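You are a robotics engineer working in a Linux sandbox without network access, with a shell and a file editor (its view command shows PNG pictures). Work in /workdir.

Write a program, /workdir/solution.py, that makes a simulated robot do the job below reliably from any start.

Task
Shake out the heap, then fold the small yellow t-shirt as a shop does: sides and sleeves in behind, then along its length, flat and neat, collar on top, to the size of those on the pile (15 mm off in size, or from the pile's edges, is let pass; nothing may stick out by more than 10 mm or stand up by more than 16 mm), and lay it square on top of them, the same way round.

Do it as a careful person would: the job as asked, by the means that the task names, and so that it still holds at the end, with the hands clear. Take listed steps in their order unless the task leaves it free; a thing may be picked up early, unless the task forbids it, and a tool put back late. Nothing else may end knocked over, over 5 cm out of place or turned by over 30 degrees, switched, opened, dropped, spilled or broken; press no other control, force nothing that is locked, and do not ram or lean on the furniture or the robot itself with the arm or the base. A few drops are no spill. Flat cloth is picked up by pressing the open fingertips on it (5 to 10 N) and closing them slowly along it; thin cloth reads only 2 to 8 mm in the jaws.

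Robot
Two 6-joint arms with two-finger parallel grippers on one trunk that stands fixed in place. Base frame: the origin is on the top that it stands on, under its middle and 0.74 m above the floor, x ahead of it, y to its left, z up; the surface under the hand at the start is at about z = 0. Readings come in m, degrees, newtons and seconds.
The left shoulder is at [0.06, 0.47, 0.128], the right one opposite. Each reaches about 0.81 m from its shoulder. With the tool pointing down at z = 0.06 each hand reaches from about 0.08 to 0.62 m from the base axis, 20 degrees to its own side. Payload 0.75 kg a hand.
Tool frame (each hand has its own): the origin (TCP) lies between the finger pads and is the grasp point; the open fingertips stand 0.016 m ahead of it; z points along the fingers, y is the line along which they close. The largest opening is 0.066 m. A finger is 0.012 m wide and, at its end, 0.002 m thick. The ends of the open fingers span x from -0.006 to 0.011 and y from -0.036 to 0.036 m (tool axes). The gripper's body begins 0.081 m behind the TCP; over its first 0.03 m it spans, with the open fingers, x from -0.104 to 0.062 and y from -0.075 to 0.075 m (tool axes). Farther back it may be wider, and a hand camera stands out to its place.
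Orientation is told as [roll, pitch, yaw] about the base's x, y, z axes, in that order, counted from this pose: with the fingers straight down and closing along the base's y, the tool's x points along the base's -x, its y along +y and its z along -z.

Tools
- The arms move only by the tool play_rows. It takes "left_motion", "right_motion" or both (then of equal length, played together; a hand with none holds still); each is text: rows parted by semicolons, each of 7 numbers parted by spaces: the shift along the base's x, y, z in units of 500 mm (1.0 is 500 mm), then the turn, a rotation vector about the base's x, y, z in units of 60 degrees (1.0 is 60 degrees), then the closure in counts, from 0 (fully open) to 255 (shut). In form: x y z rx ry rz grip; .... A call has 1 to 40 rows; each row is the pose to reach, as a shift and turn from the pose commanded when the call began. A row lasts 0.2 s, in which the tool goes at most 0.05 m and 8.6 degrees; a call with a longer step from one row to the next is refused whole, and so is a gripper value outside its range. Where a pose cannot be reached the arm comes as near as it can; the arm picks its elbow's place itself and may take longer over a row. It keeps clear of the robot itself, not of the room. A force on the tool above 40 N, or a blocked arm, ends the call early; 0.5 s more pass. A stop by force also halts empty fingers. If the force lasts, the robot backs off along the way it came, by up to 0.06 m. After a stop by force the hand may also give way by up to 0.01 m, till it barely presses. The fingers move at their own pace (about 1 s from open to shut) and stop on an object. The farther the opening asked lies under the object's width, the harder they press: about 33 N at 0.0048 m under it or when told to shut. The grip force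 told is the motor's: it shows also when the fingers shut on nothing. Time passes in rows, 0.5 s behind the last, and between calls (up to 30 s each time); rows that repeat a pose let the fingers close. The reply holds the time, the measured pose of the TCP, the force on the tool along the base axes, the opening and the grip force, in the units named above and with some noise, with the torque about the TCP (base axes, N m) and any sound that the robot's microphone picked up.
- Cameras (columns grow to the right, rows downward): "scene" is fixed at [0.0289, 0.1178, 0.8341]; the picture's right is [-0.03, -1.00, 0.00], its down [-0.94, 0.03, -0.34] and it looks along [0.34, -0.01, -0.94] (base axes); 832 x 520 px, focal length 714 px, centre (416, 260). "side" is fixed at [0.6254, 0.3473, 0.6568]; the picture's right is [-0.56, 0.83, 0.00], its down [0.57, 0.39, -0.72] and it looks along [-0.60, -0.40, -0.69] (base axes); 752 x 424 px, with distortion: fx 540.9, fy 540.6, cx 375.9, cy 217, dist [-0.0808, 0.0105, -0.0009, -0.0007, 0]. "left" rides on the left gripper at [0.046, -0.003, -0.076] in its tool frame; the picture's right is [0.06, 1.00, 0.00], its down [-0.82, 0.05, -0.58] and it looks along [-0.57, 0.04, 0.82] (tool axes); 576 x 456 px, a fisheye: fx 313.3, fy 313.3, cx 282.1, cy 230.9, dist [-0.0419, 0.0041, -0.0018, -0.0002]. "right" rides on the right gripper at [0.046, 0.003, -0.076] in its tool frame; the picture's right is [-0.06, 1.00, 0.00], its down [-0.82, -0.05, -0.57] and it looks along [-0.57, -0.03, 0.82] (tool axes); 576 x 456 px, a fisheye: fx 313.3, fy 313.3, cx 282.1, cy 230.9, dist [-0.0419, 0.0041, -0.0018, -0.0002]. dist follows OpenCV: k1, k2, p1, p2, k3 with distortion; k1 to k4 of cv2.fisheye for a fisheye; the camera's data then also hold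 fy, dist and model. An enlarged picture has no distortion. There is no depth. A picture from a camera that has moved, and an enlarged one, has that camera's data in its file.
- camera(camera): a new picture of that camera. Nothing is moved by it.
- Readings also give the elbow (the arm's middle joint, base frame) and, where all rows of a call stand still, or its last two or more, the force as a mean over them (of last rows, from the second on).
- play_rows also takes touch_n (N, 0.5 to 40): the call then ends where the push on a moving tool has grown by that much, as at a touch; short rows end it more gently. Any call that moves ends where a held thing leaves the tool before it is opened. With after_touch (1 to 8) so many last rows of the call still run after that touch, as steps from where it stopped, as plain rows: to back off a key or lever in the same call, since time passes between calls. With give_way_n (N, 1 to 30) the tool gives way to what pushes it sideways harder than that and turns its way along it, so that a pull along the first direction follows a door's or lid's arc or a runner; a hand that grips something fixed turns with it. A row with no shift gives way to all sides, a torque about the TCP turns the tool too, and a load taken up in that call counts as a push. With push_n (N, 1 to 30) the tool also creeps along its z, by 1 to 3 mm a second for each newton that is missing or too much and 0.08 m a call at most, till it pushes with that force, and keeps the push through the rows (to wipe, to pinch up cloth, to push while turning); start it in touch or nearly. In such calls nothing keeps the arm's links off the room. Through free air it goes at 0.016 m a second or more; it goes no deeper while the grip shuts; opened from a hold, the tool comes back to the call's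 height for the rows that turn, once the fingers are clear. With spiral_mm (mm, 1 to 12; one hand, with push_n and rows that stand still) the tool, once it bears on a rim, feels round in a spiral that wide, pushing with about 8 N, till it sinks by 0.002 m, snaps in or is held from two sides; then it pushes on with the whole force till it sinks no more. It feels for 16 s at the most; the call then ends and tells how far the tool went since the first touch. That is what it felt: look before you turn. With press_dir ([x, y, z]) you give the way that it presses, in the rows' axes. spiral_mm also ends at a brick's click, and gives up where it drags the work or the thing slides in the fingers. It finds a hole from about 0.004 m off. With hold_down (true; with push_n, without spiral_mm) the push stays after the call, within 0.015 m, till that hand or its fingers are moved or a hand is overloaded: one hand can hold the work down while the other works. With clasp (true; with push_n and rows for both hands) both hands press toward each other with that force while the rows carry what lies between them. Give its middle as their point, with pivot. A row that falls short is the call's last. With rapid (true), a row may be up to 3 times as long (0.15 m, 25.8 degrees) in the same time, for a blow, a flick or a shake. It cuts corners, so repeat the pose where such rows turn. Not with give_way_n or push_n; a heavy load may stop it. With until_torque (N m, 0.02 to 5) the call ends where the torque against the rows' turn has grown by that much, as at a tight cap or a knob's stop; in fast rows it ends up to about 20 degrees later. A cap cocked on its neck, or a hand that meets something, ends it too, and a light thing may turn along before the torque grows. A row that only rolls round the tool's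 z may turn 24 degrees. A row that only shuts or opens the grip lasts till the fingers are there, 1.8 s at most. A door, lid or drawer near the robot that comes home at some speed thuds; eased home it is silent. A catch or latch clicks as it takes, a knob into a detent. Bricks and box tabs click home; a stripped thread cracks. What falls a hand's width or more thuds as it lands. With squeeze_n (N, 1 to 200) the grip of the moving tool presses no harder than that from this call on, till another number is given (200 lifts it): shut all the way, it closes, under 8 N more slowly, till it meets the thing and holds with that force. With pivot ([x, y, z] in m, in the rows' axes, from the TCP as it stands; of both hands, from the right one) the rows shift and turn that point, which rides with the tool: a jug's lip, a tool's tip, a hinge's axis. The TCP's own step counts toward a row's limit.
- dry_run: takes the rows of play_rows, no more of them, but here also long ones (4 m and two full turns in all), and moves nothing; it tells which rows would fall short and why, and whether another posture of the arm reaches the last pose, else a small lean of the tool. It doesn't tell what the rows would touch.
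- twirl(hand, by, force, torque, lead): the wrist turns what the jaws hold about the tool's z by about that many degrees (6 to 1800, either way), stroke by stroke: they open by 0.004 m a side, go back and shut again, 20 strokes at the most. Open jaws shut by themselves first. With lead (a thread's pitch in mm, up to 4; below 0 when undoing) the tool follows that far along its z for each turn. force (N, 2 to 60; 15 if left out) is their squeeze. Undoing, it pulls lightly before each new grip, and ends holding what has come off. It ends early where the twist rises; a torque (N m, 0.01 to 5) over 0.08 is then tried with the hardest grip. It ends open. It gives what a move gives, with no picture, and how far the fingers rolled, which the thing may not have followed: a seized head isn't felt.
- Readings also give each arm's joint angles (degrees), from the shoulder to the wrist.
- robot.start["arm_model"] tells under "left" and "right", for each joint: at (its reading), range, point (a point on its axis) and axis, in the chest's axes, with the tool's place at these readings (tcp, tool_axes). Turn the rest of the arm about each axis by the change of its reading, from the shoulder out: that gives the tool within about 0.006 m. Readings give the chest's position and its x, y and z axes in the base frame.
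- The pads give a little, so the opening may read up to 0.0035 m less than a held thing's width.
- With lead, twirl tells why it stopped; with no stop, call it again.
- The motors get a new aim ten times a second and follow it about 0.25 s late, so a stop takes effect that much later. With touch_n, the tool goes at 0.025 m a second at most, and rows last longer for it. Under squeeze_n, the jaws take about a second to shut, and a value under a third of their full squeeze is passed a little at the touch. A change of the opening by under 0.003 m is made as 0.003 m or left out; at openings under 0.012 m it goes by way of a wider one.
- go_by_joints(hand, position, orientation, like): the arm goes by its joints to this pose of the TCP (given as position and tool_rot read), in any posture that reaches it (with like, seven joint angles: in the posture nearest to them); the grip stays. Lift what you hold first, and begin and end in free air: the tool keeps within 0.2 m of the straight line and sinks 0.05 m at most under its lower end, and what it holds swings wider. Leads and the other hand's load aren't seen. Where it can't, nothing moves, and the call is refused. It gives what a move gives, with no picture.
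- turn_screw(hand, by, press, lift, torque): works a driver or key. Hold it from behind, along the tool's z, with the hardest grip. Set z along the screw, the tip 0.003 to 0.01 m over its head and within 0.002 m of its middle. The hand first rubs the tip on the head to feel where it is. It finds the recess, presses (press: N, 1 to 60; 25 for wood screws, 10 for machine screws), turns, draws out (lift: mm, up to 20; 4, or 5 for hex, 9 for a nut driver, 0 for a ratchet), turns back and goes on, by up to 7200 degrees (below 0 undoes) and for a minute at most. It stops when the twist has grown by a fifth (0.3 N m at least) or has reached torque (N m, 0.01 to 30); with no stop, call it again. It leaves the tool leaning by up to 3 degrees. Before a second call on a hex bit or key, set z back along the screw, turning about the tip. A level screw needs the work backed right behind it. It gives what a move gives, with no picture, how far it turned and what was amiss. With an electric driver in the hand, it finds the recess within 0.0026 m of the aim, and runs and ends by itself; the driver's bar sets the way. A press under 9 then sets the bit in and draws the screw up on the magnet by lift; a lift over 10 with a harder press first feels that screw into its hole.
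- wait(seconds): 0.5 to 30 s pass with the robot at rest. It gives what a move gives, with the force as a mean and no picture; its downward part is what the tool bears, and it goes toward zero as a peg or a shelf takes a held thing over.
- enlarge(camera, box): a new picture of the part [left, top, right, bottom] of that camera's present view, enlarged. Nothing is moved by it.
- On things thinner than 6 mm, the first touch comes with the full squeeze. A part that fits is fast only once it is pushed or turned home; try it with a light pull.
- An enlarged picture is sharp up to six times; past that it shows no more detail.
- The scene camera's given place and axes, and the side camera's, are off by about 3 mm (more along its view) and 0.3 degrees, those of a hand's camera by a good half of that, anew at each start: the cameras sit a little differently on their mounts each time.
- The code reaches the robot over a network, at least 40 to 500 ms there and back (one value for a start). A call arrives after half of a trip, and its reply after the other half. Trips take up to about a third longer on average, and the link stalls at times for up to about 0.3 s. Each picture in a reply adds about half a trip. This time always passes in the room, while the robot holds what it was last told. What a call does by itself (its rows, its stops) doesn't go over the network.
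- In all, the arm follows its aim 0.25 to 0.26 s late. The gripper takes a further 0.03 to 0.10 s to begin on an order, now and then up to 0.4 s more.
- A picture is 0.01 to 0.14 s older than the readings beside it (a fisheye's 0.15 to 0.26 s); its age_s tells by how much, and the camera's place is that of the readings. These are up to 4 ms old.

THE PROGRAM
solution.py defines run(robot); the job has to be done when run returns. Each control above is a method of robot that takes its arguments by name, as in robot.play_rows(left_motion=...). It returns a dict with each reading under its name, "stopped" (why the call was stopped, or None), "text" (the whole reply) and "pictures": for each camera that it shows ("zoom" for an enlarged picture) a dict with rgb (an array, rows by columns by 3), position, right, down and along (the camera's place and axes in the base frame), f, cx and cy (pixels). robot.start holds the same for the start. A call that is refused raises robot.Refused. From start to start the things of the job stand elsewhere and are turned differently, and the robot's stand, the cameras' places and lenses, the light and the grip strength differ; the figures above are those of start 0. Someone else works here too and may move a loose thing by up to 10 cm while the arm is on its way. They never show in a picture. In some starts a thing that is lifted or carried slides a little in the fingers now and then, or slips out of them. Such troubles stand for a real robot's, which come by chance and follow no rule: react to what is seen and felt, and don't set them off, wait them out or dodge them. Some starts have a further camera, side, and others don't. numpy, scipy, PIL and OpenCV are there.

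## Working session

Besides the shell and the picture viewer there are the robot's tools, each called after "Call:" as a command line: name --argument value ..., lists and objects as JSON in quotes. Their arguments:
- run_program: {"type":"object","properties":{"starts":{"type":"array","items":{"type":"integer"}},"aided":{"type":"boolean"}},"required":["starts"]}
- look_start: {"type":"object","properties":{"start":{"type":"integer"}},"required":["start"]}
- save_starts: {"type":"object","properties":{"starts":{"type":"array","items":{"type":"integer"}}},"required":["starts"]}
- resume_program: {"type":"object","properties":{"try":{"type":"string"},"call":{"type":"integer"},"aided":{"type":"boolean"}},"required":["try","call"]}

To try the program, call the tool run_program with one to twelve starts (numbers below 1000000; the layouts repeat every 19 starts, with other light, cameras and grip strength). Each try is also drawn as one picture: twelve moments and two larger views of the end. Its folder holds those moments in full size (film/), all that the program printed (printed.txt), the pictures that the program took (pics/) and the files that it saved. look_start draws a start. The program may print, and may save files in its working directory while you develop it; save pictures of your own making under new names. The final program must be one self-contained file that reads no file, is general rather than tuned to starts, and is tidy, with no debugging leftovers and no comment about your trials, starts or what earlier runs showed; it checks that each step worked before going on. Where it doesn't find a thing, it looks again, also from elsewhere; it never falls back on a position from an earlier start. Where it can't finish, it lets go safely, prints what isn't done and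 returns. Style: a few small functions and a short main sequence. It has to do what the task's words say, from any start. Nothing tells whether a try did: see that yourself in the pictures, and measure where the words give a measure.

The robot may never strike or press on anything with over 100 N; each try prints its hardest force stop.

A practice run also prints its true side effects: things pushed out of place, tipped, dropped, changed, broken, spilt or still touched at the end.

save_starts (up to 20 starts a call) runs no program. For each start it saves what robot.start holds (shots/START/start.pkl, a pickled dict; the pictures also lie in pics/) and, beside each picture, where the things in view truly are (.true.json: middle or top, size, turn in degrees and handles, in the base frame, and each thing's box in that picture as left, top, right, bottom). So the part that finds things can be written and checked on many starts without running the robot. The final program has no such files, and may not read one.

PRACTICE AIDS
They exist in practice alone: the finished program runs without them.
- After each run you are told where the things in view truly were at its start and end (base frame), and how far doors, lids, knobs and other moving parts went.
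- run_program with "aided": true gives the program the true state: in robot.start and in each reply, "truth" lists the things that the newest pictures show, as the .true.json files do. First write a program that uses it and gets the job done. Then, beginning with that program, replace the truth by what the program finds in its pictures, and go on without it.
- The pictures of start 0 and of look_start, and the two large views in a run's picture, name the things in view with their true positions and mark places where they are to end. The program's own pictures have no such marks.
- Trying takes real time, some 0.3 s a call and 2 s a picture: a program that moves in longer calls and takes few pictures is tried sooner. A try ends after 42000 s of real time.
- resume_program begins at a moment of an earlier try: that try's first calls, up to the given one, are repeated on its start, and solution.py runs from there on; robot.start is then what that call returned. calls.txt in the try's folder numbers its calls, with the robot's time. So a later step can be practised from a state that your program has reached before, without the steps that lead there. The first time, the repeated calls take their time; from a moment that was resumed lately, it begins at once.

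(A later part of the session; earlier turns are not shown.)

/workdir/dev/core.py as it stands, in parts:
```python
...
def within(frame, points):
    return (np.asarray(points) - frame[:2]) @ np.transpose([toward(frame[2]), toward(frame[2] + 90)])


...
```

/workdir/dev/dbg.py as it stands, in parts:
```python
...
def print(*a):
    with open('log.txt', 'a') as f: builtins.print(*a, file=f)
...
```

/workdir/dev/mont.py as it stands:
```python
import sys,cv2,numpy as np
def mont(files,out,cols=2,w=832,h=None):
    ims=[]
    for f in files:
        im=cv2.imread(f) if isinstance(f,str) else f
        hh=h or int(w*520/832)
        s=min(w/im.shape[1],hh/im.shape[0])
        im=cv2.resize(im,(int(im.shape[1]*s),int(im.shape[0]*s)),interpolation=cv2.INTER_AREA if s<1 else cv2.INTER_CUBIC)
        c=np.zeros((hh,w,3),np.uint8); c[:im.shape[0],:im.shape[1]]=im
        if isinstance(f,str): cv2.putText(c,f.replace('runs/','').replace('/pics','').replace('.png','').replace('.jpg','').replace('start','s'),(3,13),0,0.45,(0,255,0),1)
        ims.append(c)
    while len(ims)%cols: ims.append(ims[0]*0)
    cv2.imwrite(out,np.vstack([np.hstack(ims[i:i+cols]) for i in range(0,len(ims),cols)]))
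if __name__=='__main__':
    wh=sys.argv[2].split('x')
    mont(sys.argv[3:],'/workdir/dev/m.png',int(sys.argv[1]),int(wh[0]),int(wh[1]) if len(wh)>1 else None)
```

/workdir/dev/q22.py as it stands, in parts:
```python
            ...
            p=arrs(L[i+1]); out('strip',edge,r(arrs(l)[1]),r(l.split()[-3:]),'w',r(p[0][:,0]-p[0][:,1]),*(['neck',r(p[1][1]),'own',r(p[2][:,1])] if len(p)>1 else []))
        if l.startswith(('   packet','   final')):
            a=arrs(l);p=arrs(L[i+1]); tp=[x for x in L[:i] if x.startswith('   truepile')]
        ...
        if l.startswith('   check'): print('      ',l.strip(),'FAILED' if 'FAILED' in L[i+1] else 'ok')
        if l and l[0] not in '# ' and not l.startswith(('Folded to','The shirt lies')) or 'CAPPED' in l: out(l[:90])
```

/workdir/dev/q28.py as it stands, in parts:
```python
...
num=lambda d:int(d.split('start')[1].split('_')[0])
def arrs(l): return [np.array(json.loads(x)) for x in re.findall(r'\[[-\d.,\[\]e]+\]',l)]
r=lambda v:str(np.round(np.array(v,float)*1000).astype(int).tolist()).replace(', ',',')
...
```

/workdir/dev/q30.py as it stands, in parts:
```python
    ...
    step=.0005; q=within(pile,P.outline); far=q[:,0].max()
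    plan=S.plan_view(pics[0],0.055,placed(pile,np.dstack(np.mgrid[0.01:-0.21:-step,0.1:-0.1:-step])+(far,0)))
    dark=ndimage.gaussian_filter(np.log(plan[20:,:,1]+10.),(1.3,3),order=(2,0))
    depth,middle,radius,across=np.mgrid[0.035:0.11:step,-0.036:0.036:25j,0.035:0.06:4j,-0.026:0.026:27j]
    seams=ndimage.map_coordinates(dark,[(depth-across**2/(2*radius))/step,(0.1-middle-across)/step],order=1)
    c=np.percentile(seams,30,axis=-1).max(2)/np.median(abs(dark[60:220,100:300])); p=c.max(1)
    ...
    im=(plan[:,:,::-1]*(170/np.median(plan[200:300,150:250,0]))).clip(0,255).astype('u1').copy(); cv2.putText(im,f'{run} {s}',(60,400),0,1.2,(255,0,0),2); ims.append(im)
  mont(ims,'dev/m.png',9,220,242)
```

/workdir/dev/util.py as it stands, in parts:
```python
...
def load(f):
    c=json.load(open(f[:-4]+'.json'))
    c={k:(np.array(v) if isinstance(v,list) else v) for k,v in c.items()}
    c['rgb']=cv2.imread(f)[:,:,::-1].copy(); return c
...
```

Call:
run_program --starts '[5701,5835,5969,6103,6237,6371,6506,6640,6782,6897,7042,7180]' --aided true

```text
start 5701: the program ran to its end; ended at 620 s after 283 calls; force stops 0; side effects: none; picture: runs/026_start5701/film.png
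truly, at the start (base frame, m): small yellow t-shirt middle [0.339, 0.095, 0.025], its own corners (two of the hem, then the upper outer ends) [[0.325, 0.123, 0.001], [0.249, 0.149, 0.002], [0.296, 0.164, 0.005], [0.379, 0.049, 0.008]], the middle of its top edge [0.332, 0.203, 0.002], 25% lying open; lens fluid bottle middle [0.345, -0.217, 0.037], turned -90.0 degrees; folded green t-shirt middle [0.355, 0.475, 0.03], turned -114.0 degrees; white dropper nozzle middle [0.275, -0.217, 0.014], turned 90.0 degrees; blue dropper cap middle [0.21, -0.217, 0.01], turned 90.0 degrees; folded orange t-shirt middle [0.358, 0.477, 0.01], turned -116.0 degrees; green tray middle [0.515, -0.31, 0.011], turned -90.0 degrees; red cloth middle [0.301, -0.399, 0.017], its own corners [[0.217, -0.335, 0.01], [0.269, -0.381, 0.001], [0.283, -0.527, 0.001], [0.404, -0.385, 0.001]], 29% lying open
truly, at the end (base frame, m): small yellow t-shirt middle [0.355, 0.476, 0.052], its own corners (two of the hem, then the upper outer ends) [[0.453, 0.531, 0.042], [0.428, 0.413, 0.048], [0.401, 0.43, 0.054], [0.411, 0.447, 0.055]], the middle of its top edge [0.452, 0.448, 0.043], 30% lying open; blue dropper cap middle [0.21, -0.217, 0.01], turned 90.0 degrees; white dropper nozzle middle [0.275, -0.217, 0.014], turned 90.0 degrees; red cloth middle [0.301, -0.399, 0.017], its own corners [[0.217, -0.335, 0.01], [0.269, -0.381, 0.001], [0.283, -0.527, 0.001], [0.404, -0.385, 0.001]], 29% lying open; lens fluid bottle middle [0.345, -0.217, 0.037], turned -90.0 degrees; green tray middle [0.515, -0.31, 0.011], turned -90.0 degrees; folded green t-shirt middle [0.368, 0.483, 0.03], turned -108.0 degrees; folded orange t-shirt middle [0.37, 0.479, 0.01], turned -108.0 degrees

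start 5835: the program ran to its end; ended at 670 s after 295 calls; force stops 0; side effects: none; picture: runs/026_start5835/film.png
truly, at the start (base frame, m): small yellow t-shirt middle [0.345, 0.106, 0.023], its own corners (two of the hem, then the upper outer ends) [[0.421, 0.055, 0.002], [0.414, 0.147, 0.014], [0.37, 0.206, 0.01], [0.296, 0.01, 0.001]], the middle of its top edge [0.294, 0.205, 0.013], 24% lying open; lens fluid bottle middle [0.345, -0.217, 0.037], turned -90.0 degrees; white dropper nozzle middle [0.275, -0.217, 0.014], turned 90.0 degrees; blue dropper cap middle [0.21, -0.217, 0.01], turned 90.0 degrees; folded green t-shirt middle [0.373, 0.451, 0.03], turned -103.0 degrees; folded orange t-shirt middle [0.377, 0.454, 0.01], turned -105.0 degrees; green tray middle [0.515, -0.31, 0.011], turned -90.0 degrees; red cloth middle [0.301, -0.399, 0.017], its own corners [[0.217, -0.335, 0.01], [0.269, -0.381, 0.001], [0.283, -0.527, 0.001], [0.403, -0.385, 0.001]], 29% lying open
truly, at the end (base frame, m): small yellow t-shirt middle [0.351, 0.455, 0.052], its own corners (two of the hem, then the upper outer ends) [[0.445, 0.455, 0.047], [0.415, 0.383, 0.05], [0.406, 0.477, 0.05], [0.385, 0.395, 0.056]], the middle of its top edge [0.444, 0.419, 0.042], 28% lying open; blue dropper cap middle [0.21, -0.217, 0.01], turned 90.0 degrees; white dropper nozzle middle [0.275, -0.217, 0.014], turned 90.0 degrees; red cloth middle [0.301, -0.399, 0.017], its own corners [[0.217, -0.335, 0.01], [0.269, -0.381, 0.001], [0.283, -0.527, 0.001], [0.403, -0.385, 0.001]], 29% lying open; lens fluid bottle middle [0.345, -0.217, 0.037], turned -90.0 degrees; green tray middle [0.515, -0.31, 0.011], turned -90.0 degrees; folded green t-shirt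 middle [0.361, 0.453, 0.03], turned -109.0 degrees; folded orange t-shirt middle [0.363, 0.454, 0.01], turned -111.0 degrees

start 5969: the program ran to its end; ended at 716 s after 289 calls; force stops 0; side effects: none; picture: runs/026_start5969/film.png
truly, at the start (base frame, m): small yellow t-shirt middle [0.335, 0.115, 0.023], its own corners (two of the hem, then the upper outer ends) [[0.392, 0.186, 0.002], [0.3, 0.187, 0.015], [0.238, 0.148, 0.01], [0.426, 0.058, 0.001]], the middle of its top edge [0.232, 0.073, 0.013], 24% lying open; lens fluid bottle middle [0.345, -0.217, 0.037], turned -90.0 degrees; white dropper nozzle middle [0.275, -0.217, 0.014], turned 90.0 degrees; blue dropper cap middle [0.21, -0.217, 0.01], turned 90.0 degrees; folded green t-shirt middle [0.324, 0.409, 0.03], turned -105.0 degrees; folded orange t-shirt middle [0.328, 0.412, 0.01], turned -108.0 degrees; green tray middle [0.515, -0.31, 0.011], turned -90.0 degrees; red cloth middle [0.301, -0.399, 0.017], its own corners [[0.217, -0.335, 0.01], [0.269, -0.381, 0.001], [0.283, -0.527, 0.001], [0.403, -0.385, 0.001]], 29% lying open
truly, at the end (base frame, m): small yellow t-shirt middle [0.325, 0.415, 0.051], its own corners (two of the hem, then the upper outer ends) [[0.426, 0.488, 0.051], [0.401, 0.352, 0.05], [0.384, 0.417, 0.046], [0.375, 0.409, 0.057]], the middle of its top edge [0.42, 0.383, 0.042], 31% lying open; blue dropper cap middle [0.21, -0.217, 0.01], turned 90.0 degrees; white dropper nozzle middle [0.275, -0.217, 0.014], turned 90.0 degrees; red cloth middle [0.301, -0.399, 0.017], its own corners [[0.217, -0.335, 0.01], [0.269, -0.381, 0.001], [0.283, -0.527, 0.001], [0.403, -0.385, 0.001]], 29% lying open; lens fluid bottle middle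 [0.345, -0.217, 0.037], turned -90.0 degrees; folded green t-shirt middle [0.333, 0.416, 0.03], turned -100.0 degrees; folded orange t-shirt middle [0.337, 0.416, 0.01], turned -101.0 degrees; green tray middle [0.515, -0.31, 0.011], turned -90.0 degrees

start 6103: the program ran to its end; ended at 820 s after 330 calls; force stops 0; side effects: none; picture: runs/026_start6103/film.png
truly, at the start (base frame, m): small yellow t-shirt middle [0.331, 0.096, 0.023], its own corners (two of the hem, then the upper outer ends) [[0.251, 0.052, 0.002], [0.336, 0.016, 0.015], [0.409, 0.028, 0.01], [0.268, 0.183, 0.001]], the middle of its top edge [0.443, 0.095, 0.013], 24% lying open; lens fluid bottle middle [0.345, -0.217, 0.037], turned -90.0 degrees; white dropper nozzle middle [0.275, -0.217, 0.014], turned 90.0 degrees; blue dropper cap middle [0.21, -0.217, 0.01], turned 90.0 degrees; folded green t-shirt middle [0.398, 0.423, 0.03], turned -64.0 degrees; folded orange t-shirt middle [0.399, 0.433, 0.01], turned -67.0 degrees; green tray middle [0.515, -0.31, 0.011], turned -90.0 degrees; red cloth middle [0.301, -0.399, 0.017], its own corners [[0.217, -0.335, 0.01], [0.269, -0.381, 0.001], [0.283, -0.527, 0.001], [0.403, -0.385, 0.001]], 29% lying open
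truly, at the end (base frame, m): small yellow t-shirt middle [0.326, 0.055, 0.008], its own corners (two of the hem, then the upper outer ends) [[0.142, 0.165, 0.01], [0.179, -0.02, 0.002], [0.444, -0.088, 0.002], [0.403, 0.192, 0.013]], the middle of its top edge [0.498, 0.084, 0.002], 77% lying open; blue dropper cap middle [0.21, -0.217, 0.01], turned 90.0 degrees; folded green t-shirt middle [0.394, 0.416, 0.03], turned -65.0 degrees; white dropper nozzle middle [0.275, -0.217, 0.014], turned 90.0 degrees; folded orange t-shirt middle [0.395, 0.426, 0.01], turned -68.0 degrees; red cloth middle [0.301, -0.399, 0.017], its own corners [[0.217, -0.335, 0.01], [0.269, -0.381, 0.001], [0.283, -0.527, 0.001], [0.403, -0.385, 0.001]], 29% lying open; lens fluid bottle middle [0.345, -0.217, 0.037], turned -90.0 degrees; green tray middle [0.515, -0.31, 0.011], turned -90.0 degrees; nylon glide ring middle [0.12, -0.645, 0.006], turned 90.0 degrees

start 6237: the program ran to its end; ended at 762 s after 345 calls; force stops 0; side effects: none; picture: runs/026_start6237/film.png
truly, at the start (base frame, m): small yellow t-shirt middle [0.337, 0.094, 0.025], its own corners (two of the hem, then the upper outer ends) [[0.328, 0.124, 0.001], [0.258, 0.164, 0.002], [0.307, 0.17, 0.005], [0.368, 0.042, 0.008]], the middle of its top edge [0.35, 0.201, 0.002], 25% lying open; lens fluid bottle middle [0.345, -0.217, 0.037], turned -90.0 degrees; white dropper nozzle middle [0.275, -0.217, 0.014], turned 90.0 degrees; blue dropper cap middle [0.21, -0.217, 0.01], turned 90.0 degrees; folded green t-shirt middle [0.328, 0.386, 0.03], turned -65.0 degrees; folded orange t-shirt middle [0.33, 0.396, 0.01], turned -68.0 degrees; green tray middle [0.515, -0.31,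 0.011], turned -90.0 degrees; red cloth middle [0.301, -0.399, 0.017], its own corners [[0.217, -0.335, 0.01], [0.269, -0.381, 0.001], [0.283, -0.527, 0.001], [0.403, -0.385, 0.001]], 29% lying open
truly, at the end (base frame, m): small yellow t-shirt middle [0.303, 0.372, 0.052], its own corners (two of the hem, then the upper outer ends) [[0.357, 0.45, 0.044], [0.398, 0.365, 0.051], [0.355, 0.392, 0.046], [0.368, 0.344, 0.066]], the middle of its top edge [0.402, 0.407, 0.042], 30% lying open; blue dropper cap middle [0.21, -0.217, 0.01], turned 90.0 degrees; white dropper nozzle middle [0.275, -0.217, 0.014], turned 90.0 degrees; red cloth middle [0.301, -0.399, 0.017], its own corners [[0.217, -0.335, 0.01], [0.269, -0.381, 0.001], [0.283, -0.527, 0.001], [0.403, -0.385, 0.001]], 29% lying open; lens fluid bottle middle [0.345, -0.217, 0.037], turned -90.0 degrees; folded green t-shirt middle [0.318, 0.383, 0.03], turned -69.0 degrees; folded orange t-shirt middle [0.318, 0.39, 0.01], turned -71.0 degrees; green tray middle [0.515, -0.31, 0.011], turned -90.0 degrees

start 6371: the program ran to its end; ended at 857 s after 392 calls; force stops 0; side effects: none; picture: runs/026_start6371/film.png
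truly, at the start (base frame, m): small yellow t-shirt middle [0.329, 0.113, 0.023], its own corners (two of the hem, then the upper outer ends) [[0.326, 0.204, 0.002], [0.255, 0.145, 0.014], [0.233, 0.075, 0.01], [0.435, 0.129, 0.001]], the middle of its top edge [0.277, 0.014, 0.013], 24% lying open; lens fluid bottle middle [0.345, -0.217, 0.037], turned -90.0 degrees; white dropper nozzle middle [0.275, -0.217, 0.014], turned 90.0 degrees; folded green t-shirt middle [0.3, 0.453, 0.03], turned -102.0 degrees; blue dropper cap middle [0.21, -0.217, 0.01], turned 90.0 degrees; folded orange t-shirt middle [0.305, 0.457, 0.01], turned -105.0 degrees; green tray middle [0.515, -0.31, 0.011], turned -90.0 degrees; red cloth middle [0.301, -0.399, 0.017], its own corners [[0.217, -0.335, 0.01], [0.269, -0.381, 0.001], [0.283, -0.527, 0.001], [0.404, -0.385, 0.001]], 29% lying open
truly, at the end (base frame, m): small yellow t-shirt middle [0.294, 0.448, 0.051], its own corners (two of the hem, then the upper outer ends) [[0.345, 0.433, 0.047], [0.315, 0.355, 0.049], [0.363, 0.444, 0.045], [0.368, 0.399, 0.042]], the middle of its top edge [0.407, 0.418, 0.039], 32% lying open; blue dropper cap middle [0.21, -0.217, 0.01], turned 90.0 degrees; white dropper nozzle middle [0.275, -0.217, 0.014], turned 90.0 degrees; red cloth middle [0.301, -0.399, 0.017], its own corners [[0.217, -0.335, 0.01], [0.269, -0.381, 0.001], [0.283, -0.527, 0.001], [0.404, -0.385, 0.001]], 29% lying open; lens fluid bottle middle [0.345, -0.217, 0.037], turned -90.0 degrees; folded green t-shirt middle [0.306, 0.44, 0.03], turned -106.0 degrees; folded orange t-shirt middle [0.309, 0.44, 0.01], turned -108.0 degrees; green tray middle [0.515, -0.31, 0.011], turned -90.0 degrees

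start 6506: the program ran to its end; ended at 747 s after 344 calls; force stops 0; side effects: none; picture: runs/026_start6506/film.png
truly, at the start (base frame, m): small yellow t-shirt middle [0.33, 0.115, 0.025], its own corners (two of the hem, then the upper outer ends) [[0.347, 0.089, 0.001], [0.426, 0.074, 0.002], [0.382, 0.052, 0.005], [0.283, 0.154, 0.008]], the middle of its top edge [0.352, 0.009, 0.002], 25% lying open; folded green t-shirt middle [0.417, 0.479, 0.03], turned -89.0 degrees; lens fluid bottle middle [0.345, -0.217, 0.037], turned -90.0 degrees; white dropper nozzle middle [0.275, -0.217, 0.014], turned 90.0 degrees; folded orange t-shirt middle [0.423, 0.485, 0.01], turned -92.0 degrees; blue dropper cap middle [0.21, -0.217, 0.01], turned 90.0 degrees
truly, at the end (base frame, m): small yellow t-shirt middle [0.421, 0.484, 0.053], its own corners (two of the hem, then the upper outer ends) [[0.508, 0.523, 0.051], [0.494, 0.467, 0.052], [0.483, 0.502, 0.052], [0.473, 0.462, 0.061]], the middle of its top edge [0.519, 0.455, 0.042], 29% lying open; blue dropper cap middle [0.21, -0.217, 0.01], turned 90.0 degrees; white dropper nozzle middle [0.275, -0.217, 0.014], turned 90.0 degrees; lens fluid bottle middle [0.345, -0.217, 0.037], turned -90.0 degrees; red cloth middle [0.301, -0.399, 0.017], its own corners [[0.217, -0.335, 0.01], [0.269, -0.381, 0.001], [0.283, -0.527, 0.001], [0.403, -0.385, 0.001]], 29% lying open; green tray middle [0.515, -0.31, 0.011], turned -90.0 degrees; folded green t-shirt middle [0.435, 0.478, 0.03], turned -91.0 degrees; folded orange t-shirt middle [0.438, 0.481, 0.01], turned -92.0 degrees

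start 6640: the program ran to its end; ended at 579 s after 282 calls; force stops 1, the hardest at 40 N; side effects: prop pile was pushed out of place; picture: runs/026_start6640/film.png
truly, at the start (base frame, m): small yellow t-shirt middle [0.341, 0.098, 0.023], its own corners (two of the hem, then the upper outer ends) [[0.347, 0.007, 0.002], [0.416, 0.067, 0.014], [0.436, 0.138, 0.01], [0.236, 0.079, 0.001]], the middle of its top edge [0.391, 0.198, 0.013], 24% lying open; lens fluid bottle middle [0.345, -0.217, 0.037], turned -90.0 degrees; white dropper nozzle middle [0.275, -0.217, 0.014], turned 90.0 degrees; blue dropper cap middle [0.21, -0.217, 0.01], turned 90.0 degrees; folded green t-shirt middle [0.323, 0.438, 0.03], turned -79.0 degrees; folded orange t-shirt middle [0.327, 0.448, 0.01], turned -81.0 degrees; green tray middle [0.515, -0.31, 0.011], turned -90.0 degrees; red cloth middle [0.301, -0.399, 0.017], its own corners [[0.217, -0.335, 0.01], [0.269, -0.381, 0.001], [0.283, -0.527, 0.001], [0.403, -0.385, 0.001]], 29% lying open
truly, at the end (base frame, m): small yellow t-shirt middle [0.352, -0.039, 0.015], its own corners (two of the hem, then the upper outer ends) [[0.162, -0.007, 0.002], [0.261, -0.069, 0.002], [0.44, -0.103, 0.001], [0.308, 0.005, 0.001]], the middle of its top edge [0.451, -0.088, 0.005], 37% lying open; folded green t-shirt middle [0.3, 0.172, 0.03], turned -89.0 degrees; blue dropper cap middle [0.21, -0.217, 0.01], turned 90.0 degrees; folded orange t-shirt middle [0.306, 0.177, 0.01], turned -92.0 degrees; white dropper nozzle middle [0.275, -0.217, 0.014], turned 90.0 degrees; red cloth middle [0.301, -0.399, 0.017], its own corners [[0.217, -0.335, 0.01], [0.269, -0.381, 0.001], [0.283, -0.527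, 0.001], [0.403, -0.385, 0.001]], 29% lying open; lens fluid bottle middle [0.345, -0.217, 0.037], turned -90.0 degrees; green tray middle [0.515, -0.31, 0.011], turned -90.0 degrees

start 6782: the program ran to its end; ended at 616 s after 289 calls; force stops 0; side effects: none; picture: runs/026_start6782/film.png
truly, at the start (base frame, m): small yellow t-shirt middle [0.342, 0.096, 0.025], its own corners (two of the hem, then the upper outer ends) [[0.32, 0.119, 0.001], [0.24, 0.121, 0.002], [0.28, 0.15, 0.005], [0.394, 0.065, 0.008]], the middle of its top edge [0.303, 0.197, 0.002], 25% lying open; folded green t-shirt middle [0.339, 0.39, 0.03], turned -105.0 degrees; lens fluid bottle middle [0.345, -0.217, 0.037], turned -90.0 degrees; folded orange t-shirt middle [0.343, 0.393, 0.01], turned -107.0 degrees; white dropper nozzle middle [0.275, -0.217, 0.014], turned 90.0 degrees; blue dropper cap middle [0.21, -0.217, 0.01], turned 90.0 degrees; green tray middle [0.515, -0.31, 0.011], turned -90.0 degrees; red cloth middle [0.301, -0.399, 0.017], its own corners [[0.217, -0.335, 0.01], [0.269, -0.381, 0.001], [0.283, -0.527, 0.001], [0.403, -0.385, 0.001]], 29% lying open
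truly, at the end (base frame, m): small yellow t-shirt middle [0.323, 0.403, 0.052], its own corners (two of the hem, then the upper outer ends) [[0.394, 0.427, 0.053], [0.392, 0.363, 0.047], [0.385, 0.404, 0.048], [0.396, 0.377, 0.045]], the middle of its top edge [0.412, 0.347, 0.042], 30% lying open; blue dropper cap middle [0.21, -0.217, 0.01], turned 90.0 degrees; white dropper nozzle middle [0.275, -0.217, 0.014], turned 90.0 degrees; lens fluid bottle middle [0.345, -0.217, 0.037], turned -90.0 degrees; red cloth middle [0.301, -0.399, 0.017], its own corners [[0.217, -0.335, 0.01], [0.269, -0.381, 0.001], [0.283, -0.527, 0.001], [0.403, -0.385, 0.001]], 29% lying open; folded green t-shirt middle [0.336, 0.395, 0.03], turned -104.0 degrees; folded orange t-shirt middle [0.339, 0.395, 0.01], turned -106.0 degrees; green tray middle [0.515, -0.31, 0.011], turned -90.0 degrees

start 6897: the program ran to its end; ended at 807 s after 306 calls; force stops 0; side effects: none; picture: runs/026_start6897/film.png
truly, at the start (base frame, m): small yellow t-shirt middle [0.334, 0.095, 0.023], its own corners (two of the hem, then the upper outer ends) [[0.269, 0.032, 0.002], [0.36, 0.019, 0.014], [0.426, 0.051, 0.01], [0.25, 0.163, 0.001]], the middle of its top edge [0.441, 0.124, 0.013], 24% lying open; folded green t-shirt middle [0.339, 0.412, 0.03], turned -125.0 degrees; folded orange t-shirt middle [0.34, 0.416, 0.01], turned -128.0 degrees; lens fluid bottle middle [0.345, -0.217, 0.037], turned -90.0 degrees; white dropper nozzle middle [0.275, -0.217, 0.014], turned 90.0 degrees; blue dropper cap middle [0.21, -0.217, 0.01], turned 90.0 degrees; green tray middle [0.515, -0.31, 0.011], turned -90.0 degrees; red cloth middle [0.301, -0.399, 0.017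], its own corners [[0.217, -0.335, 0.01], [0.269, -0.381, 0.001], [0.283, -0.527, 0.001], [0.404, -0.385, 0.001]], 29% lying open
truly, at the end (base frame, m): small yellow t-shirt middle [0.447, 0.08, 0.006], its own corners (two of the hem, then the upper outer ends) [[0.271, -0.076, 0.002], [0.262, 0.209, 0.01], [0.507, 0.281, 0.015], [0.534, -0.136, 0.016]], the middle of its top edge [0.475, 0.092, 0.017], 74% lying open; folded green t-shirt middle [0.339, 0.412, 0.03], turned -125.0 degrees; blue dropper cap middle [0.21, -0.217, 0.01], turned 90.0 degrees; folded orange t-shirt middle [0.34, 0.416, 0.01], turned -128.0 degrees; white dropper nozzle middle [0.275, -0.217, 0.014], turned 90.0 degrees; red cloth middle [0.301, -0.399, 0.017], its own corners [[0.217, -0.335, 0.01], [0.269, -0.381, 0.001], [0.283, -0.527, 0.001], [0.404, -0.385, 0.001]], 29% lying open; lens fluid bottle middle [0.345, -0.217, 0.037], turned -90.0 degrees; green tray middle [0.515, -0.31, 0.011], turned -90.0 degrees; nylon glide ring middle [0.12, -0.645, 0.006], turned 90.0 degrees

start 7042: the program ran to its end; ended at 810 s after 298 calls; force stops 0; side effects: none; picture: runs/026_start7042/film.png
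truly, at the start (base frame, m): small yellow t-shirt middle [0.329, 0.098, 0.023], its own corners (two of the hem, then the upper outer ends) [[0.239, 0.079, 0.002], [0.31, 0.019, 0.014], [0.383, 0.01, 0.01], [0.294, 0.199, 0.001]], the middle of its top edge [0.435, 0.064, 0.013], 24% lying open; folded green t-shirt middle [0.322, 0.454, 0.03], turned -95.0 degrees; folded orange t-shirt middle [0.327, 0.458, 0.01], turned -97.0 degrees; lens fluid bottle middle [0.345, -0.217, 0.037], turned -90.0 degrees; white dropper nozzle middle [0.275, -0.217, 0.014], turned 90.0 degrees; blue dropper cap middle [0.21, -0.217, 0.01], turned 90.0 degrees; green tray middle [0.515, -0.31, 0.011], turned -90.0 degrees; red cloth middle [0.301, -0.399, 0.017], its own corners [[0.217, -0.335, 0.01], [0.269, -0.381, 0.001], [0.283, -0.527, 0.001], [0.404, -0.385, 0.001]], 29% lying open
truly, at the end (base frame, m): small yellow t-shirt middle [0.471, 0.049, 0.007], its own corners (two of the hem, then the upper outer ends) [[0.357, 0.099, 0.007], [0.535, 0.24, 0.011], [0.317, 0.136, 0.003], [0.477, -0.131, 0.009]], the middle of its top edge [0.404, -0.078, 0.006], 54% lying open; folded green t-shirt middle [0.319, 0.445, 0.03], turned -93.0 degrees; folded orange t-shirt middle [0.324, 0.45, 0.01], turned -96.0 degrees; blue dropper cap middle [0.21, -0.217, 0.01], turned 90.0 degrees; white dropper nozzle middle [0.275, -0.217, 0.014], turned 90.0 degrees; red cloth middle [0.301, -0.399, 0.017], its own corners [[0.217, -0.335, 0.01], [0.269, -0.381, 0.001], [0.283, -0.527, 0.001], [0.404, -0.385, 0.001]], 29% lying open; lens fluid bottle middle [0.345, -0.217, 0.037], turned -90.0 degrees; green tray middle [0.515, -0.31, 0.011], turned -90.0 degrees; nylon glide ring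 middle [0.12, -0.645, 0.006], turned 90.0 degrees

start 7180: the program ran to its end; ended at 760 s after 353 calls; force stops 0; side effects: none; picture: runs/026_start7180/film.png
truly, at the start (base frame, m): small yellow t-shirt middle [0.326, 0.099, 0.025], its own corners (two of the hem, then the upper outer ends) [[0.35, 0.119, 0.001], [0.359, 0.199, 0.002], [0.384, 0.156, 0.005], [0.29, 0.05, 0.008]], the middle of its top edge [0.43, 0.129, 0.002], 25% lying open; lens fluid bottle middle [0.345, -0.217, 0.037], turned -90.0 degrees; white dropper nozzle middle [0.275, -0.217, 0.014], turned 90.0 degrees; blue dropper cap middle [0.21, -0.217, 0.01], turned 90.0 degrees; folded green t-shirt middle [0.347, 0.374, 0.03], turned -67.0 degrees; folded orange t-shirt middle [0.349, 0.385, 0.01], turned -70.0 degrees; green tray middle [0.515, -0.31, 0.011], turned -90.0 degrees
truly, at the end (base frame, m): small yellow t-shirt middle [0.348, 0.374, 0.053], its own corners (two of the hem, then the upper outer ends) [[0.414, 0.426, 0.051], [0.402, 0.389, 0.05], [0.413, 0.409, 0.044], [0.416, 0.394, 0.055]], the middle of its top edge [0.456, 0.371, 0.042], 30% lying open; blue dropper cap middle [0.21, -0.217, 0.01], turned 90.0 degrees; white dropper nozzle middle [0.275, -0.217, 0.014], turned 90.0 degrees; red cloth middle [0.301, -0.399, 0.017], its own corners [[0.217, -0.335, 0.01], [0.269, -0.381, 0.001], [0.283, -0.527, 0.001], [0.404, -0.385, 0.001]], 29% lying open; lens fluid bottle middle [0.345, -0.217, 0.037], turned -90.0 degrees; folded green t-shirt middle [0.36, 0.383, 0.03], turned -76.0 degrees; folded orange t-shirt middle [0.36, 0.39, 0.01], turned -78.0 degrees; green tray middle [0.515, -0.31, 0.011], turned -90.0 degrees
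```

```bash
cd /workdir; sed -i "s/if l.startswith(('   packet','   final'))/if l.startswith('   packet')/; s/^        if l.startswith('   check').*/        if 'CHECK FAILED' in l: print('       FAILED',l.split()[3])\n        if l.startswith('   misplaced'): seq+=r(l.split()[1:])/; s/('Folded to','The shirt lies')/('Folded to','The shirt lies','Beginning again: the folded shirt')/" dev/q22.py; python3 dev/q22.py 026
```

```text
== 5701 [0]
  103s 04 THH FACE True True
  168s 06  strip 0.006 [386,164] [151,159,161] w [155,161,160,159,150] neck -16 own [32,-33,41,-33]
  264s 11 [104,-101,99] packet [209,202] lo [-108,-99] hi [106,101] w [198,184,168] neck [101,-13] hem [[68,63],[75,-44]] top 0.075
       FAILED folded
  423s 19 TCH FACE True True
  485s 21  strip 0.003 [390,169] [154,159,169] w [166,160,158,159,154] neck -5 own [52,-15,-11,-35]
  592s 27 [112,-101,106][104,-109,97] packet [209,208] lo [-109,-109] hi [106,101] w [205,188,168] neck [95,-7] hem [[70,71],[83,-49]] top 0.076
       FAILED folded
== 5835 [0]
  78s 03 TH FACE True True
  147s 05  strip 0.005 [391,148] [138,141,146] w [139,139,140,142,148] neck -2 own [2,-19,26,-30]
  256s 11 [107,-106,93][100,-91,101] packet [212,192] lo [-111,-90] hi [101,103] w [170,178,156] neck [89,-16] hem [[65,39],[76,-67]] top 0.071
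       FAILED folded
  467s 21 TTCH FACE True True
  534s 23  strip 0.003 [390,155] [143,151,155] w [152,154,152,150,143] neck 5 own [15,-18,-1,-38]
  640s 29 [109,-97,78][103,-89,87] packet [209,178] lo [-110,-88] hi [101,90] w [178,168,155] neck [91,-2] hem [[79,34],[74,-44]] top 0.07
       FAILED folded
== 5969 [0]
  117s 04 TCH FACE True True
  191s 06  strip 0.003 [394,160] [149,155,159] w [151,159,156,155,148] neck -22 own [54,-21,12,-17]
  312s 12 [103,-98,108] packet [210,217] lo [-107,-109] hi [103,108] w [213,195,169] neck [92,-43] hem [[71,80],[76,-27]] top 0.074
       FAILED folded
  494s 20 TCH FACE True True
  567s 22  strip 0.002 [396,163] [155,158,160] w [158,158,160,158,156] neck -1 own [47,-18,42,-27]
  683s 28 [102,-109,96][102,-108,101] packet [205,212] lo [-106,-109] hi [101,103] w [210,193,172] neck [93,-18] hem [[80,86],[81,-52]] top 0.073
       FAILED folded
== 6103 [0]
  273s 10 TCHHHTCH FACE False False
  358s 13 H FACE True True
  424s 15  strip 0.01 [395,156] [146,149,155] w [143,146,152,150,148] neck -17 own [17,0,31,-28]
  528s 21 [112,-103,71][105,-91,91] packet [218,185] lo [-112,-95] hi [101,96] w [171,180,154] neck [93,-32] hem [[42,39],[68,-43]] top 0.083
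       FAILED folded
  706s 30 TTH FACE False False
  820s 33 HH    CAPPED
== 6237 [0]
  159s 06 TTCH FACE False False
  234s 09 H FACE True True
  306s 11  strip 0.003 [389,147] [141,143,146] w [145,141,143,143,145] neck 6 own [5,-17,59,-22]
  406s 17 [102,-83,91][102,-89,86] packet [210,178] lo [-110,-89] hi [103,88] w [168,169,146] neck [95,1] hem [[73,26],[81,-40]] top 0.072
       FAILED folded
  558s 25 TCH FACE True True
  622s 27  strip 0.01 [391,164] [148,154,163] w [148,150,151,158,161] neck 5 own [22,-58,-22,-39]
  717s 33 [114,-93,94][101,-96,96] packet [212,193] lo [-116,-95] hi [98,99] w [171,186,164] neck [87,-4] hem [[61,52],[69,-42]] top 0.073
       FAILED folded
== 6371 [0]
  264s 11 TTTTCH FACE False False
  342s 14 H FACE True True
  404s 16  strip 0.002 [388,156] [141,151,156] w [151,155,155,148,140] neck 13 own [-5,-12,-13,-45]
  502s 22 [123,-113,67][104,-93,92] packet [228,192] lo [-122,-97] hi [108,96] w [191,185,159] neck [106,0] hem [[32,27],[41,-39]] top 0.076
       FAILED folded
  656s 30 TCH FACE True True
  720s 32  strip 0.006 [390,148] [137,141,146] w [146,141,141,140,144] neck 10 own [-8,-28,45,-22]
  819s 38 [108,-97,82][107,-92,92] packet [228,188] lo [-117,-92] hi [111,96] w [186,178,159] neck [111,13] hem [[47,8],[40,-75]] top 0.07
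       FAILED folded
== 6506 [0]
  102s 04 THH FACE True True
  160s 06  strip 0.008 [396,159] [141,149,155] w [157,144,148,151,155] neck 9 own [33,-22,-20,-24]
  261s 12 [109,-87,72][103,-84,82] packet [214,174] lo [-115,-85] hi [100,89] w [173,163,155] neck [92,0] hem [[58,28],[54,-34]] top 0.08
       FAILED folded
  462s 22 TTCH FACE False False
  542s 25 H FACE True True
  600s 27  strip 0.002 [393,172] [147,158,171] w [146,149,156,164,169] neck 3 own [38,-25,25,-38]
  700s 33 [100,-107,78][98,-100,92] packet [207,192] lo [-115,-100] hi [96,94] w [192,180,162] neck [86,-13] hem [[71,53],[61,-2]] top 0.075
       FAILED folded
== 6640 [0]
  71s 03 TH FACE True True
  136s 05  strip 0.007 [392,163] [142,153,161] w [163,156,154,151,143] neck -12 own [15,-1,24,-36]
  222s 10 [103,-94,97] packet [209,195] lo [-111,-94] hi [104,102] w [192,181,159] neck [89,-7] hem [[70,52],[68,6]] top 0.072
       FAILED folded
  372s 18 TCH FACE True True
  437s 20  strip 0.005 [402,153] [146,148,151] w [150,147,149,148,148] neck 8 own [23,-34,16,-35]
  533s 26 [111,-84,87][102,-89,90] packet [210,184] lo [-113,-89] hi [104,95] w [183,172,153] neck [86,19] hem [[76,30],[62,6]] top 0.072
       FAILED folded
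  576s 28  Not done: stopped in row 4 (left hand): the force on the tool passed its limit at 40 N (th
== 6782 [0]
  101s 04 THH FACE True True
  164s 06  strip 0.01 [386,159] [153,154,157] w [155,154,154,154,155] neck -16 own [26,-20,27,-19]
  274s 12 [112,-96,81][103,-94,87] packet [222,192] lo [-120,-98] hi [102,95] w [192,174,165] neck [93,-51] hem [[25,43],[50,-49]] top 0.077
       FAILED folded
  431s 20 TCH FACE True True
  498s 22  strip 0.011 [390,162] [149,154,161] w [157,150,151,153,160] neck -15 own [37,-17,36,-36]
  591s 27 [103,-97,91] packet [213,199] lo [-115,-98] hi [100,100] w [196,184,165] neck [86,-29] hem [[49,44],[63,-18]] top 0.071
       FAILED folded
== 6897 [0]
  166s 06 TCH FACE True True
  199s 07  Shaking out again: the first side is not folded straight.
  807s 32 TCTCTTTTTTTTTC    CAPPED
== 7042 [0]
  84s 03 TH FACE True True
  156s 05  strip 0.002 [394,163] [149,156,161] w [162,153,156,160,150] neck -54 own [44,-9,22,-3]
  282s 11 [115,-95,91][105,-96,88] packet [208,196] lo [-112,-102] hi [99,92] w [169,174,160] neck [92,-55] hem [[54,37],[68,-28]] top 0.081
       FAILED folded
  464s 19 TCH FACE True True
  541s 21  strip 0.009 [394,196] [159,171,193] w [177,175,166,173,164] neck -39 own [45,-27,-13,24]
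  541s 21  Shaking out again: the sides are not folded in evenly.
  810s 30 TTT    CAPPED
== 7180 [0]
  166s 07 TTCH FACE False False
  244s 10 H FACE True True
  306s 12  strip 0.004 [391,156] [137,149,155] w [155,150,149,149,138] neck -32 own [22,-12,-24,-31]
  401s 18 [107,-94,78][106,-94,90] packet [222,193] lo [-117,-96] hi [106,100] w [192,175,159] neck [96,-32] hem [[35,38],[66,-27]] top 0.072
       FAILED folded
  556s 26 TCH FACE True True
  618s 28  strip 0.009 [394,165] [147,154,158] w [160,152,150,159,155] neck -31 own [31,-15,35,-25]
  715s 34 [108,-90,103][102,-107,91] packet [214,202] lo [-117,-107] hi [98,95] w [201,189,161] neck [89,-34] hem [[61,28],[42,-6]] top 0.072
       FAILED folded
```

```bash
cd /workdir; sed -i "s/,9,220,242)/,7,280,280)/; s/0.01:-0.21:-step,0.1:-0.1:-step/0.01:-0.23:-step,0.12:-0.12:-step/; s/(0.1-middle/(0.12-middle/" dev/q30.py; python3 dev/q30.py 026 >/dev/null
```

```text
(no output)
```

View /workdir/dev/m.png

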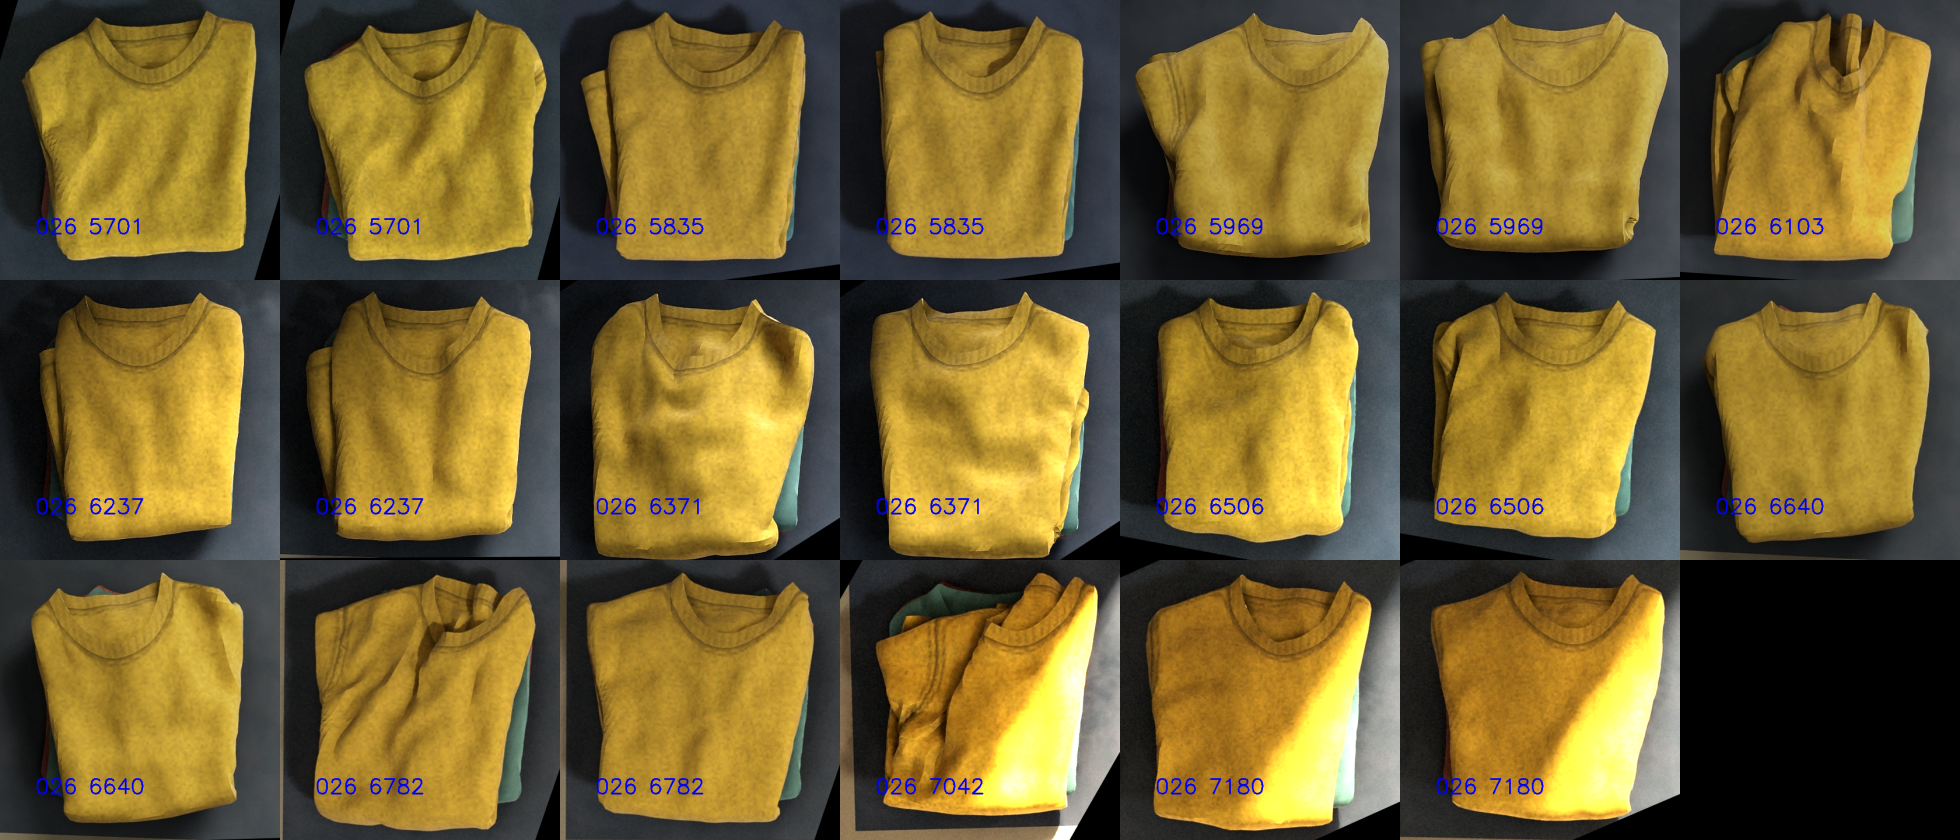

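```bash
cd /workdir; cat > dev/q32.py <<'E'
from q28 import *
R=[]
for run in sys.argv[1:]:
  for d in sorted(glob.glob(f'runs/{run}_start*'),key=num):
    L=open(d+'/log.txt').read().split('\n')
    for i,l in enumerate(L):
        if l.startswith('   truth'): own,neck=arrs(l)[:2]
        if l.startswith('   top'): out=np.load(d+f'/out{l.split()[0][3:]}.npy')
        if 'fold_onto/pinch/shut' in l or 'fold_onto/shut' in l: g=re.findall(r' w([\d.]+)',l)
        def meas(ang):
            f=np.array([*neck[:2],ang]); q=within(f,out); q=q[(q[:,0]<-.01)&(q[:,0]>-.06)]
            return np.array([q[:,1].max(),-q[:,1].min()]),within(f,own[2:,:2])
        if l.startswith('   strip1'): e0,s0=meas(arrs(l)[0][2]); st=arrs(l); n0=st[1][0]/2-within(st[0],neck[:2])[0]
        if l.startswith('   packet '):
            a=arrs(l); e1,s1=meas(a[-1][2]); nk=within(a[-1],neck[:2])[0]; hem=within(a[-1],own[:2,:2])[:,0].mean()
            print(run[1:],num(d),'LR',r(e0),'+',r(e1-e0),'g',*g,'slv',r(s0),r(s1[:,1]-s0[:,1]),'len',r(st[1][0]),r(n0),'up',r(nk-a[2][0]),'lo',r(hem-a[2][0]))
E
python3 dev/q32.py 024 025 026
```

```text
24 1900 LR [102,58] + [21,4] g 6.3 6.9 slv [[-68,37],[-74,-7]] [-8,3] len 390 20 up 186 lo 184
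24 1983 LR [94,58] + [12,13] g 6.1 7.8 slv [[-72,12],[-71,-9]] [-11,12] len 384 11 up 200 lo 171
24 2084 LR [70,87] + [9,7] g 6.4 7.1 slv [[-85,37],[-73,-57]] [-9,2] len 387 14 up 186 lo 180
24 2106 LR [74,80] + [8,9] g 6.1 6.1 slv [[-84,39],[-84,-45]] [-4,7] len 385 12 up 193 lo 178
24 3829 LR [75,74] + [11,28] g 5.2 7.0 slv [[-73,12],[-80,-37]] [-40,-14] len 383 15 up 196 lo 173
24 3863 LR [78,76] + [19,8] g 4.6 slv [[-94,-3],[-72,-50]] [38,12] len 385 5 up 220 lo 150
24 3929 LR [62,96] + [4,5] g 8.0 slv [[-74,31],[-82,-24]] [-43,-14] len 405 9 up 228 lo 144
24 3950 LR [81,79] + [0,20] g 6.2 slv [[-68,73],[-77,-43]] [-39,-1] len 389 20 up 182 lo 186
24 3952 LR [74,69] + [24,0] g 6.7 5.6 slv [[-61,45],[-92,-27]] [5,-4] len 388 13 up 195 lo 180
24 3987 LR [76,84] + [13,-1] g 6.7 6.3 slv [[-76,26],[-89,-43]] [11,2] len 385 15 up 181 lo 188
25 2084 LR [65,89] + [0,16] g 7.6 7.1 slv [[-61,52],[-94,-30]] [-31,-17] len 393 17 up 183 lo 190
25 2106 LR [84,72] + [10,3] g 6.8 7.6 slv [[-76,11],[-72,-33]] [11,-5] len 387 18 up 179 lo 199
25 3829 LR [64,98] + [14,7] g 6.1 5.2 slv [[-70,0],[-83,-28]] [-37,-3] len 395 17 up 177 lo 191
25 3909 LR [70,90] + [25,3] g 6.5 8.0 slv [[-80,29],[-76,-58]] [11,12] len 387 19 up 183 lo 185
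25 3929 LR [70,88] + [9,-6] g 6.5 7.2 slv [[-76,40],[-66,-39]] [8,5] len 410 10 up 190 lo 181
25 3987 LR [76,89] + [7,8] g 6.3 5.9 slv [[-70,37],[-87,-36]] [-6,-10] len 388 21 up 171 lo 194
26 5701 LR [96,66] + [19,21] g 6.3 6.9 slv [[-56,55],[-79,-18]] [-18,27] len 382 10 up 209 lo 180
26 5701 LR [88,83] + [20,19] g 7.5 5.4 slv [[-64,-9],[-88,-33]] [-25,19] len 387 11 up 205 lo 186
26 5835 LR [77,69] + [41,4] g 7.7 7.5 slv [[-79,26],[-80,-31]] [20,-5] len 385 10 up 200 lo 182
26 5835 LR [74,84] + [17,2] g 5.4 6.5 slv [[-87,-9],[-70,-46]] [51,4] len 387 12 up 201 lo 186
26 5969 LR [101,61] + [50,5] g 5.4 6.1 slv [[-61,34],[-75,4]] [2,78] len 387 11 up 199 lo 181
26 5969 LR [82,81] + [39,10] g 4.8 6.1 slv [[-72,45],[-85,-26]] [-19,44] len 390 11 up 199 lo 187
26 6103 LR [90,61] + [35,1] g 3.8 8.4 slv [[-95,46],[-71,-14]] [17,56] len 392 10 up 205 lo 167
26 6237 LR [68,81] + [19,8] g 6.8 6.8 slv [[-82,53],[-79,-28]] [-13,-12] len 385 12 up 205 lo 187
26 6237 LR [69,84] + [33,8] g 6.0 6.2 slv [[-63,-23],[-83,-39]] [26,-7] len 386 12 up 203 lo 181
26 6371 LR [66,92] + [30,5] g 6.6 8.4 slv [[-73,-24],[-91,-58]] [35,41] len 386 6 up 228 lo 158
26 6371 LR [64,85] + [20,19] g 6.3 6.6 slv [[-83,32],[-70,-34]] [-21,6] len 386 5 up 228 lo 161
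26 6506 LR [71,87] + [18,-2] g 6.1 7.5 slv [[-64,-30],[-81,-31]] [3,4] len 392 9 up 207 lo 171
26 6506 LR [65,86] + [42,0] g 6.8 7.1 slv [[-73,23],[-77,-41]] [22,46] len 390 11 up 201 lo 181
26 6640 LR [94,73] + [16,13] g 6.2 6.2 slv [[-74,34],[-69,-25]] [-22,13] len 389 14 up 200 lo 180
26 6640 LR [71,84] + [6,24] g 5.9 6.8 slv [[-59,10],[-93,-39]] [-20,-37] len 395 15 up 199 lo 182
26 6782 LR [104,62] + [41,-15] g 7.4 7.8 slv [[-78,49],[-58,1]] [60,73] len 380 11 up 212 lo 157
26 6782 LR [96,65] + [33,4] g 6.6 6.2 slv [[-86,49],[-56,-23]] [0,48] len 388 14 up 201 lo 171
26 7042 LR [139,32] + [8,14] g 5.9 7.3 slv [[-68,84],[-43,58]] [-12,40] len 385 14 up 203 lo 173
26 7180 LR [113,47] + [19,17] g 4.4 7.7 slv [[-84,11],[-64,-1]] [37,32] len 384 11 up 213 lo 168
26 7180 LR [118,51] + [12,22] g 4.6 6.4 slv [[-64,69],[-60,10]] [-22,21] len 389 14 up 206 lo 169
```

```bash
cd /workdir; python3 dev/mont.py 4 480x290 $(for s in 5969 6782 5701 5835 6103; do ls runs/026_start$s/snap*.jpg | head -4; done); python3 - <<'E'
import glob,re,numpy as np,json,collections
D=collections.defaultdict(list)
for f in glob.glob('runs/02[456]_start*/log.txt'):
    L=open(f).read().split('\n')
    for i,l in enumerate(L):
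        if l.startswith('#') and 'settle' in l: last=l
        if l.startswith('   settle'):
            w=l.split(); h=w[1][0]; p=json.loads(re.search(r'\| '+h+r' (\[.*?\])',last).group(1))
            k=(h,'crease' if 'fold_onto' in last else 'far' if p[0]>350 else 'near')
            D[k].append([(float(w[2])+float(w[3]))/2,float(w[3])-float(w[2]),*json.loads(w[6])])
for k,v in sorted(D.items()): print(k,len(v),np.round(np.mean(v,0),1),np.round(np.std(v,0),1))
E
```

```text
('l', 'far') 45 [ 4.7  0.4 -0.4  0. ] [1.  0.4 0.7 0.8]
('l', 'near') 86 [8.3 0.1 0.5 0.6] [4.4 1.2 1.  0.8]
('r', 'far') 46 [ 5.9  0.2 -0.4 -0.5] [1.6 0.5 0.7 0.8]
('r', 'near') 85 [7.8 0.2 0.4 0.9] [5.8 1.2 1.  2.1]
```

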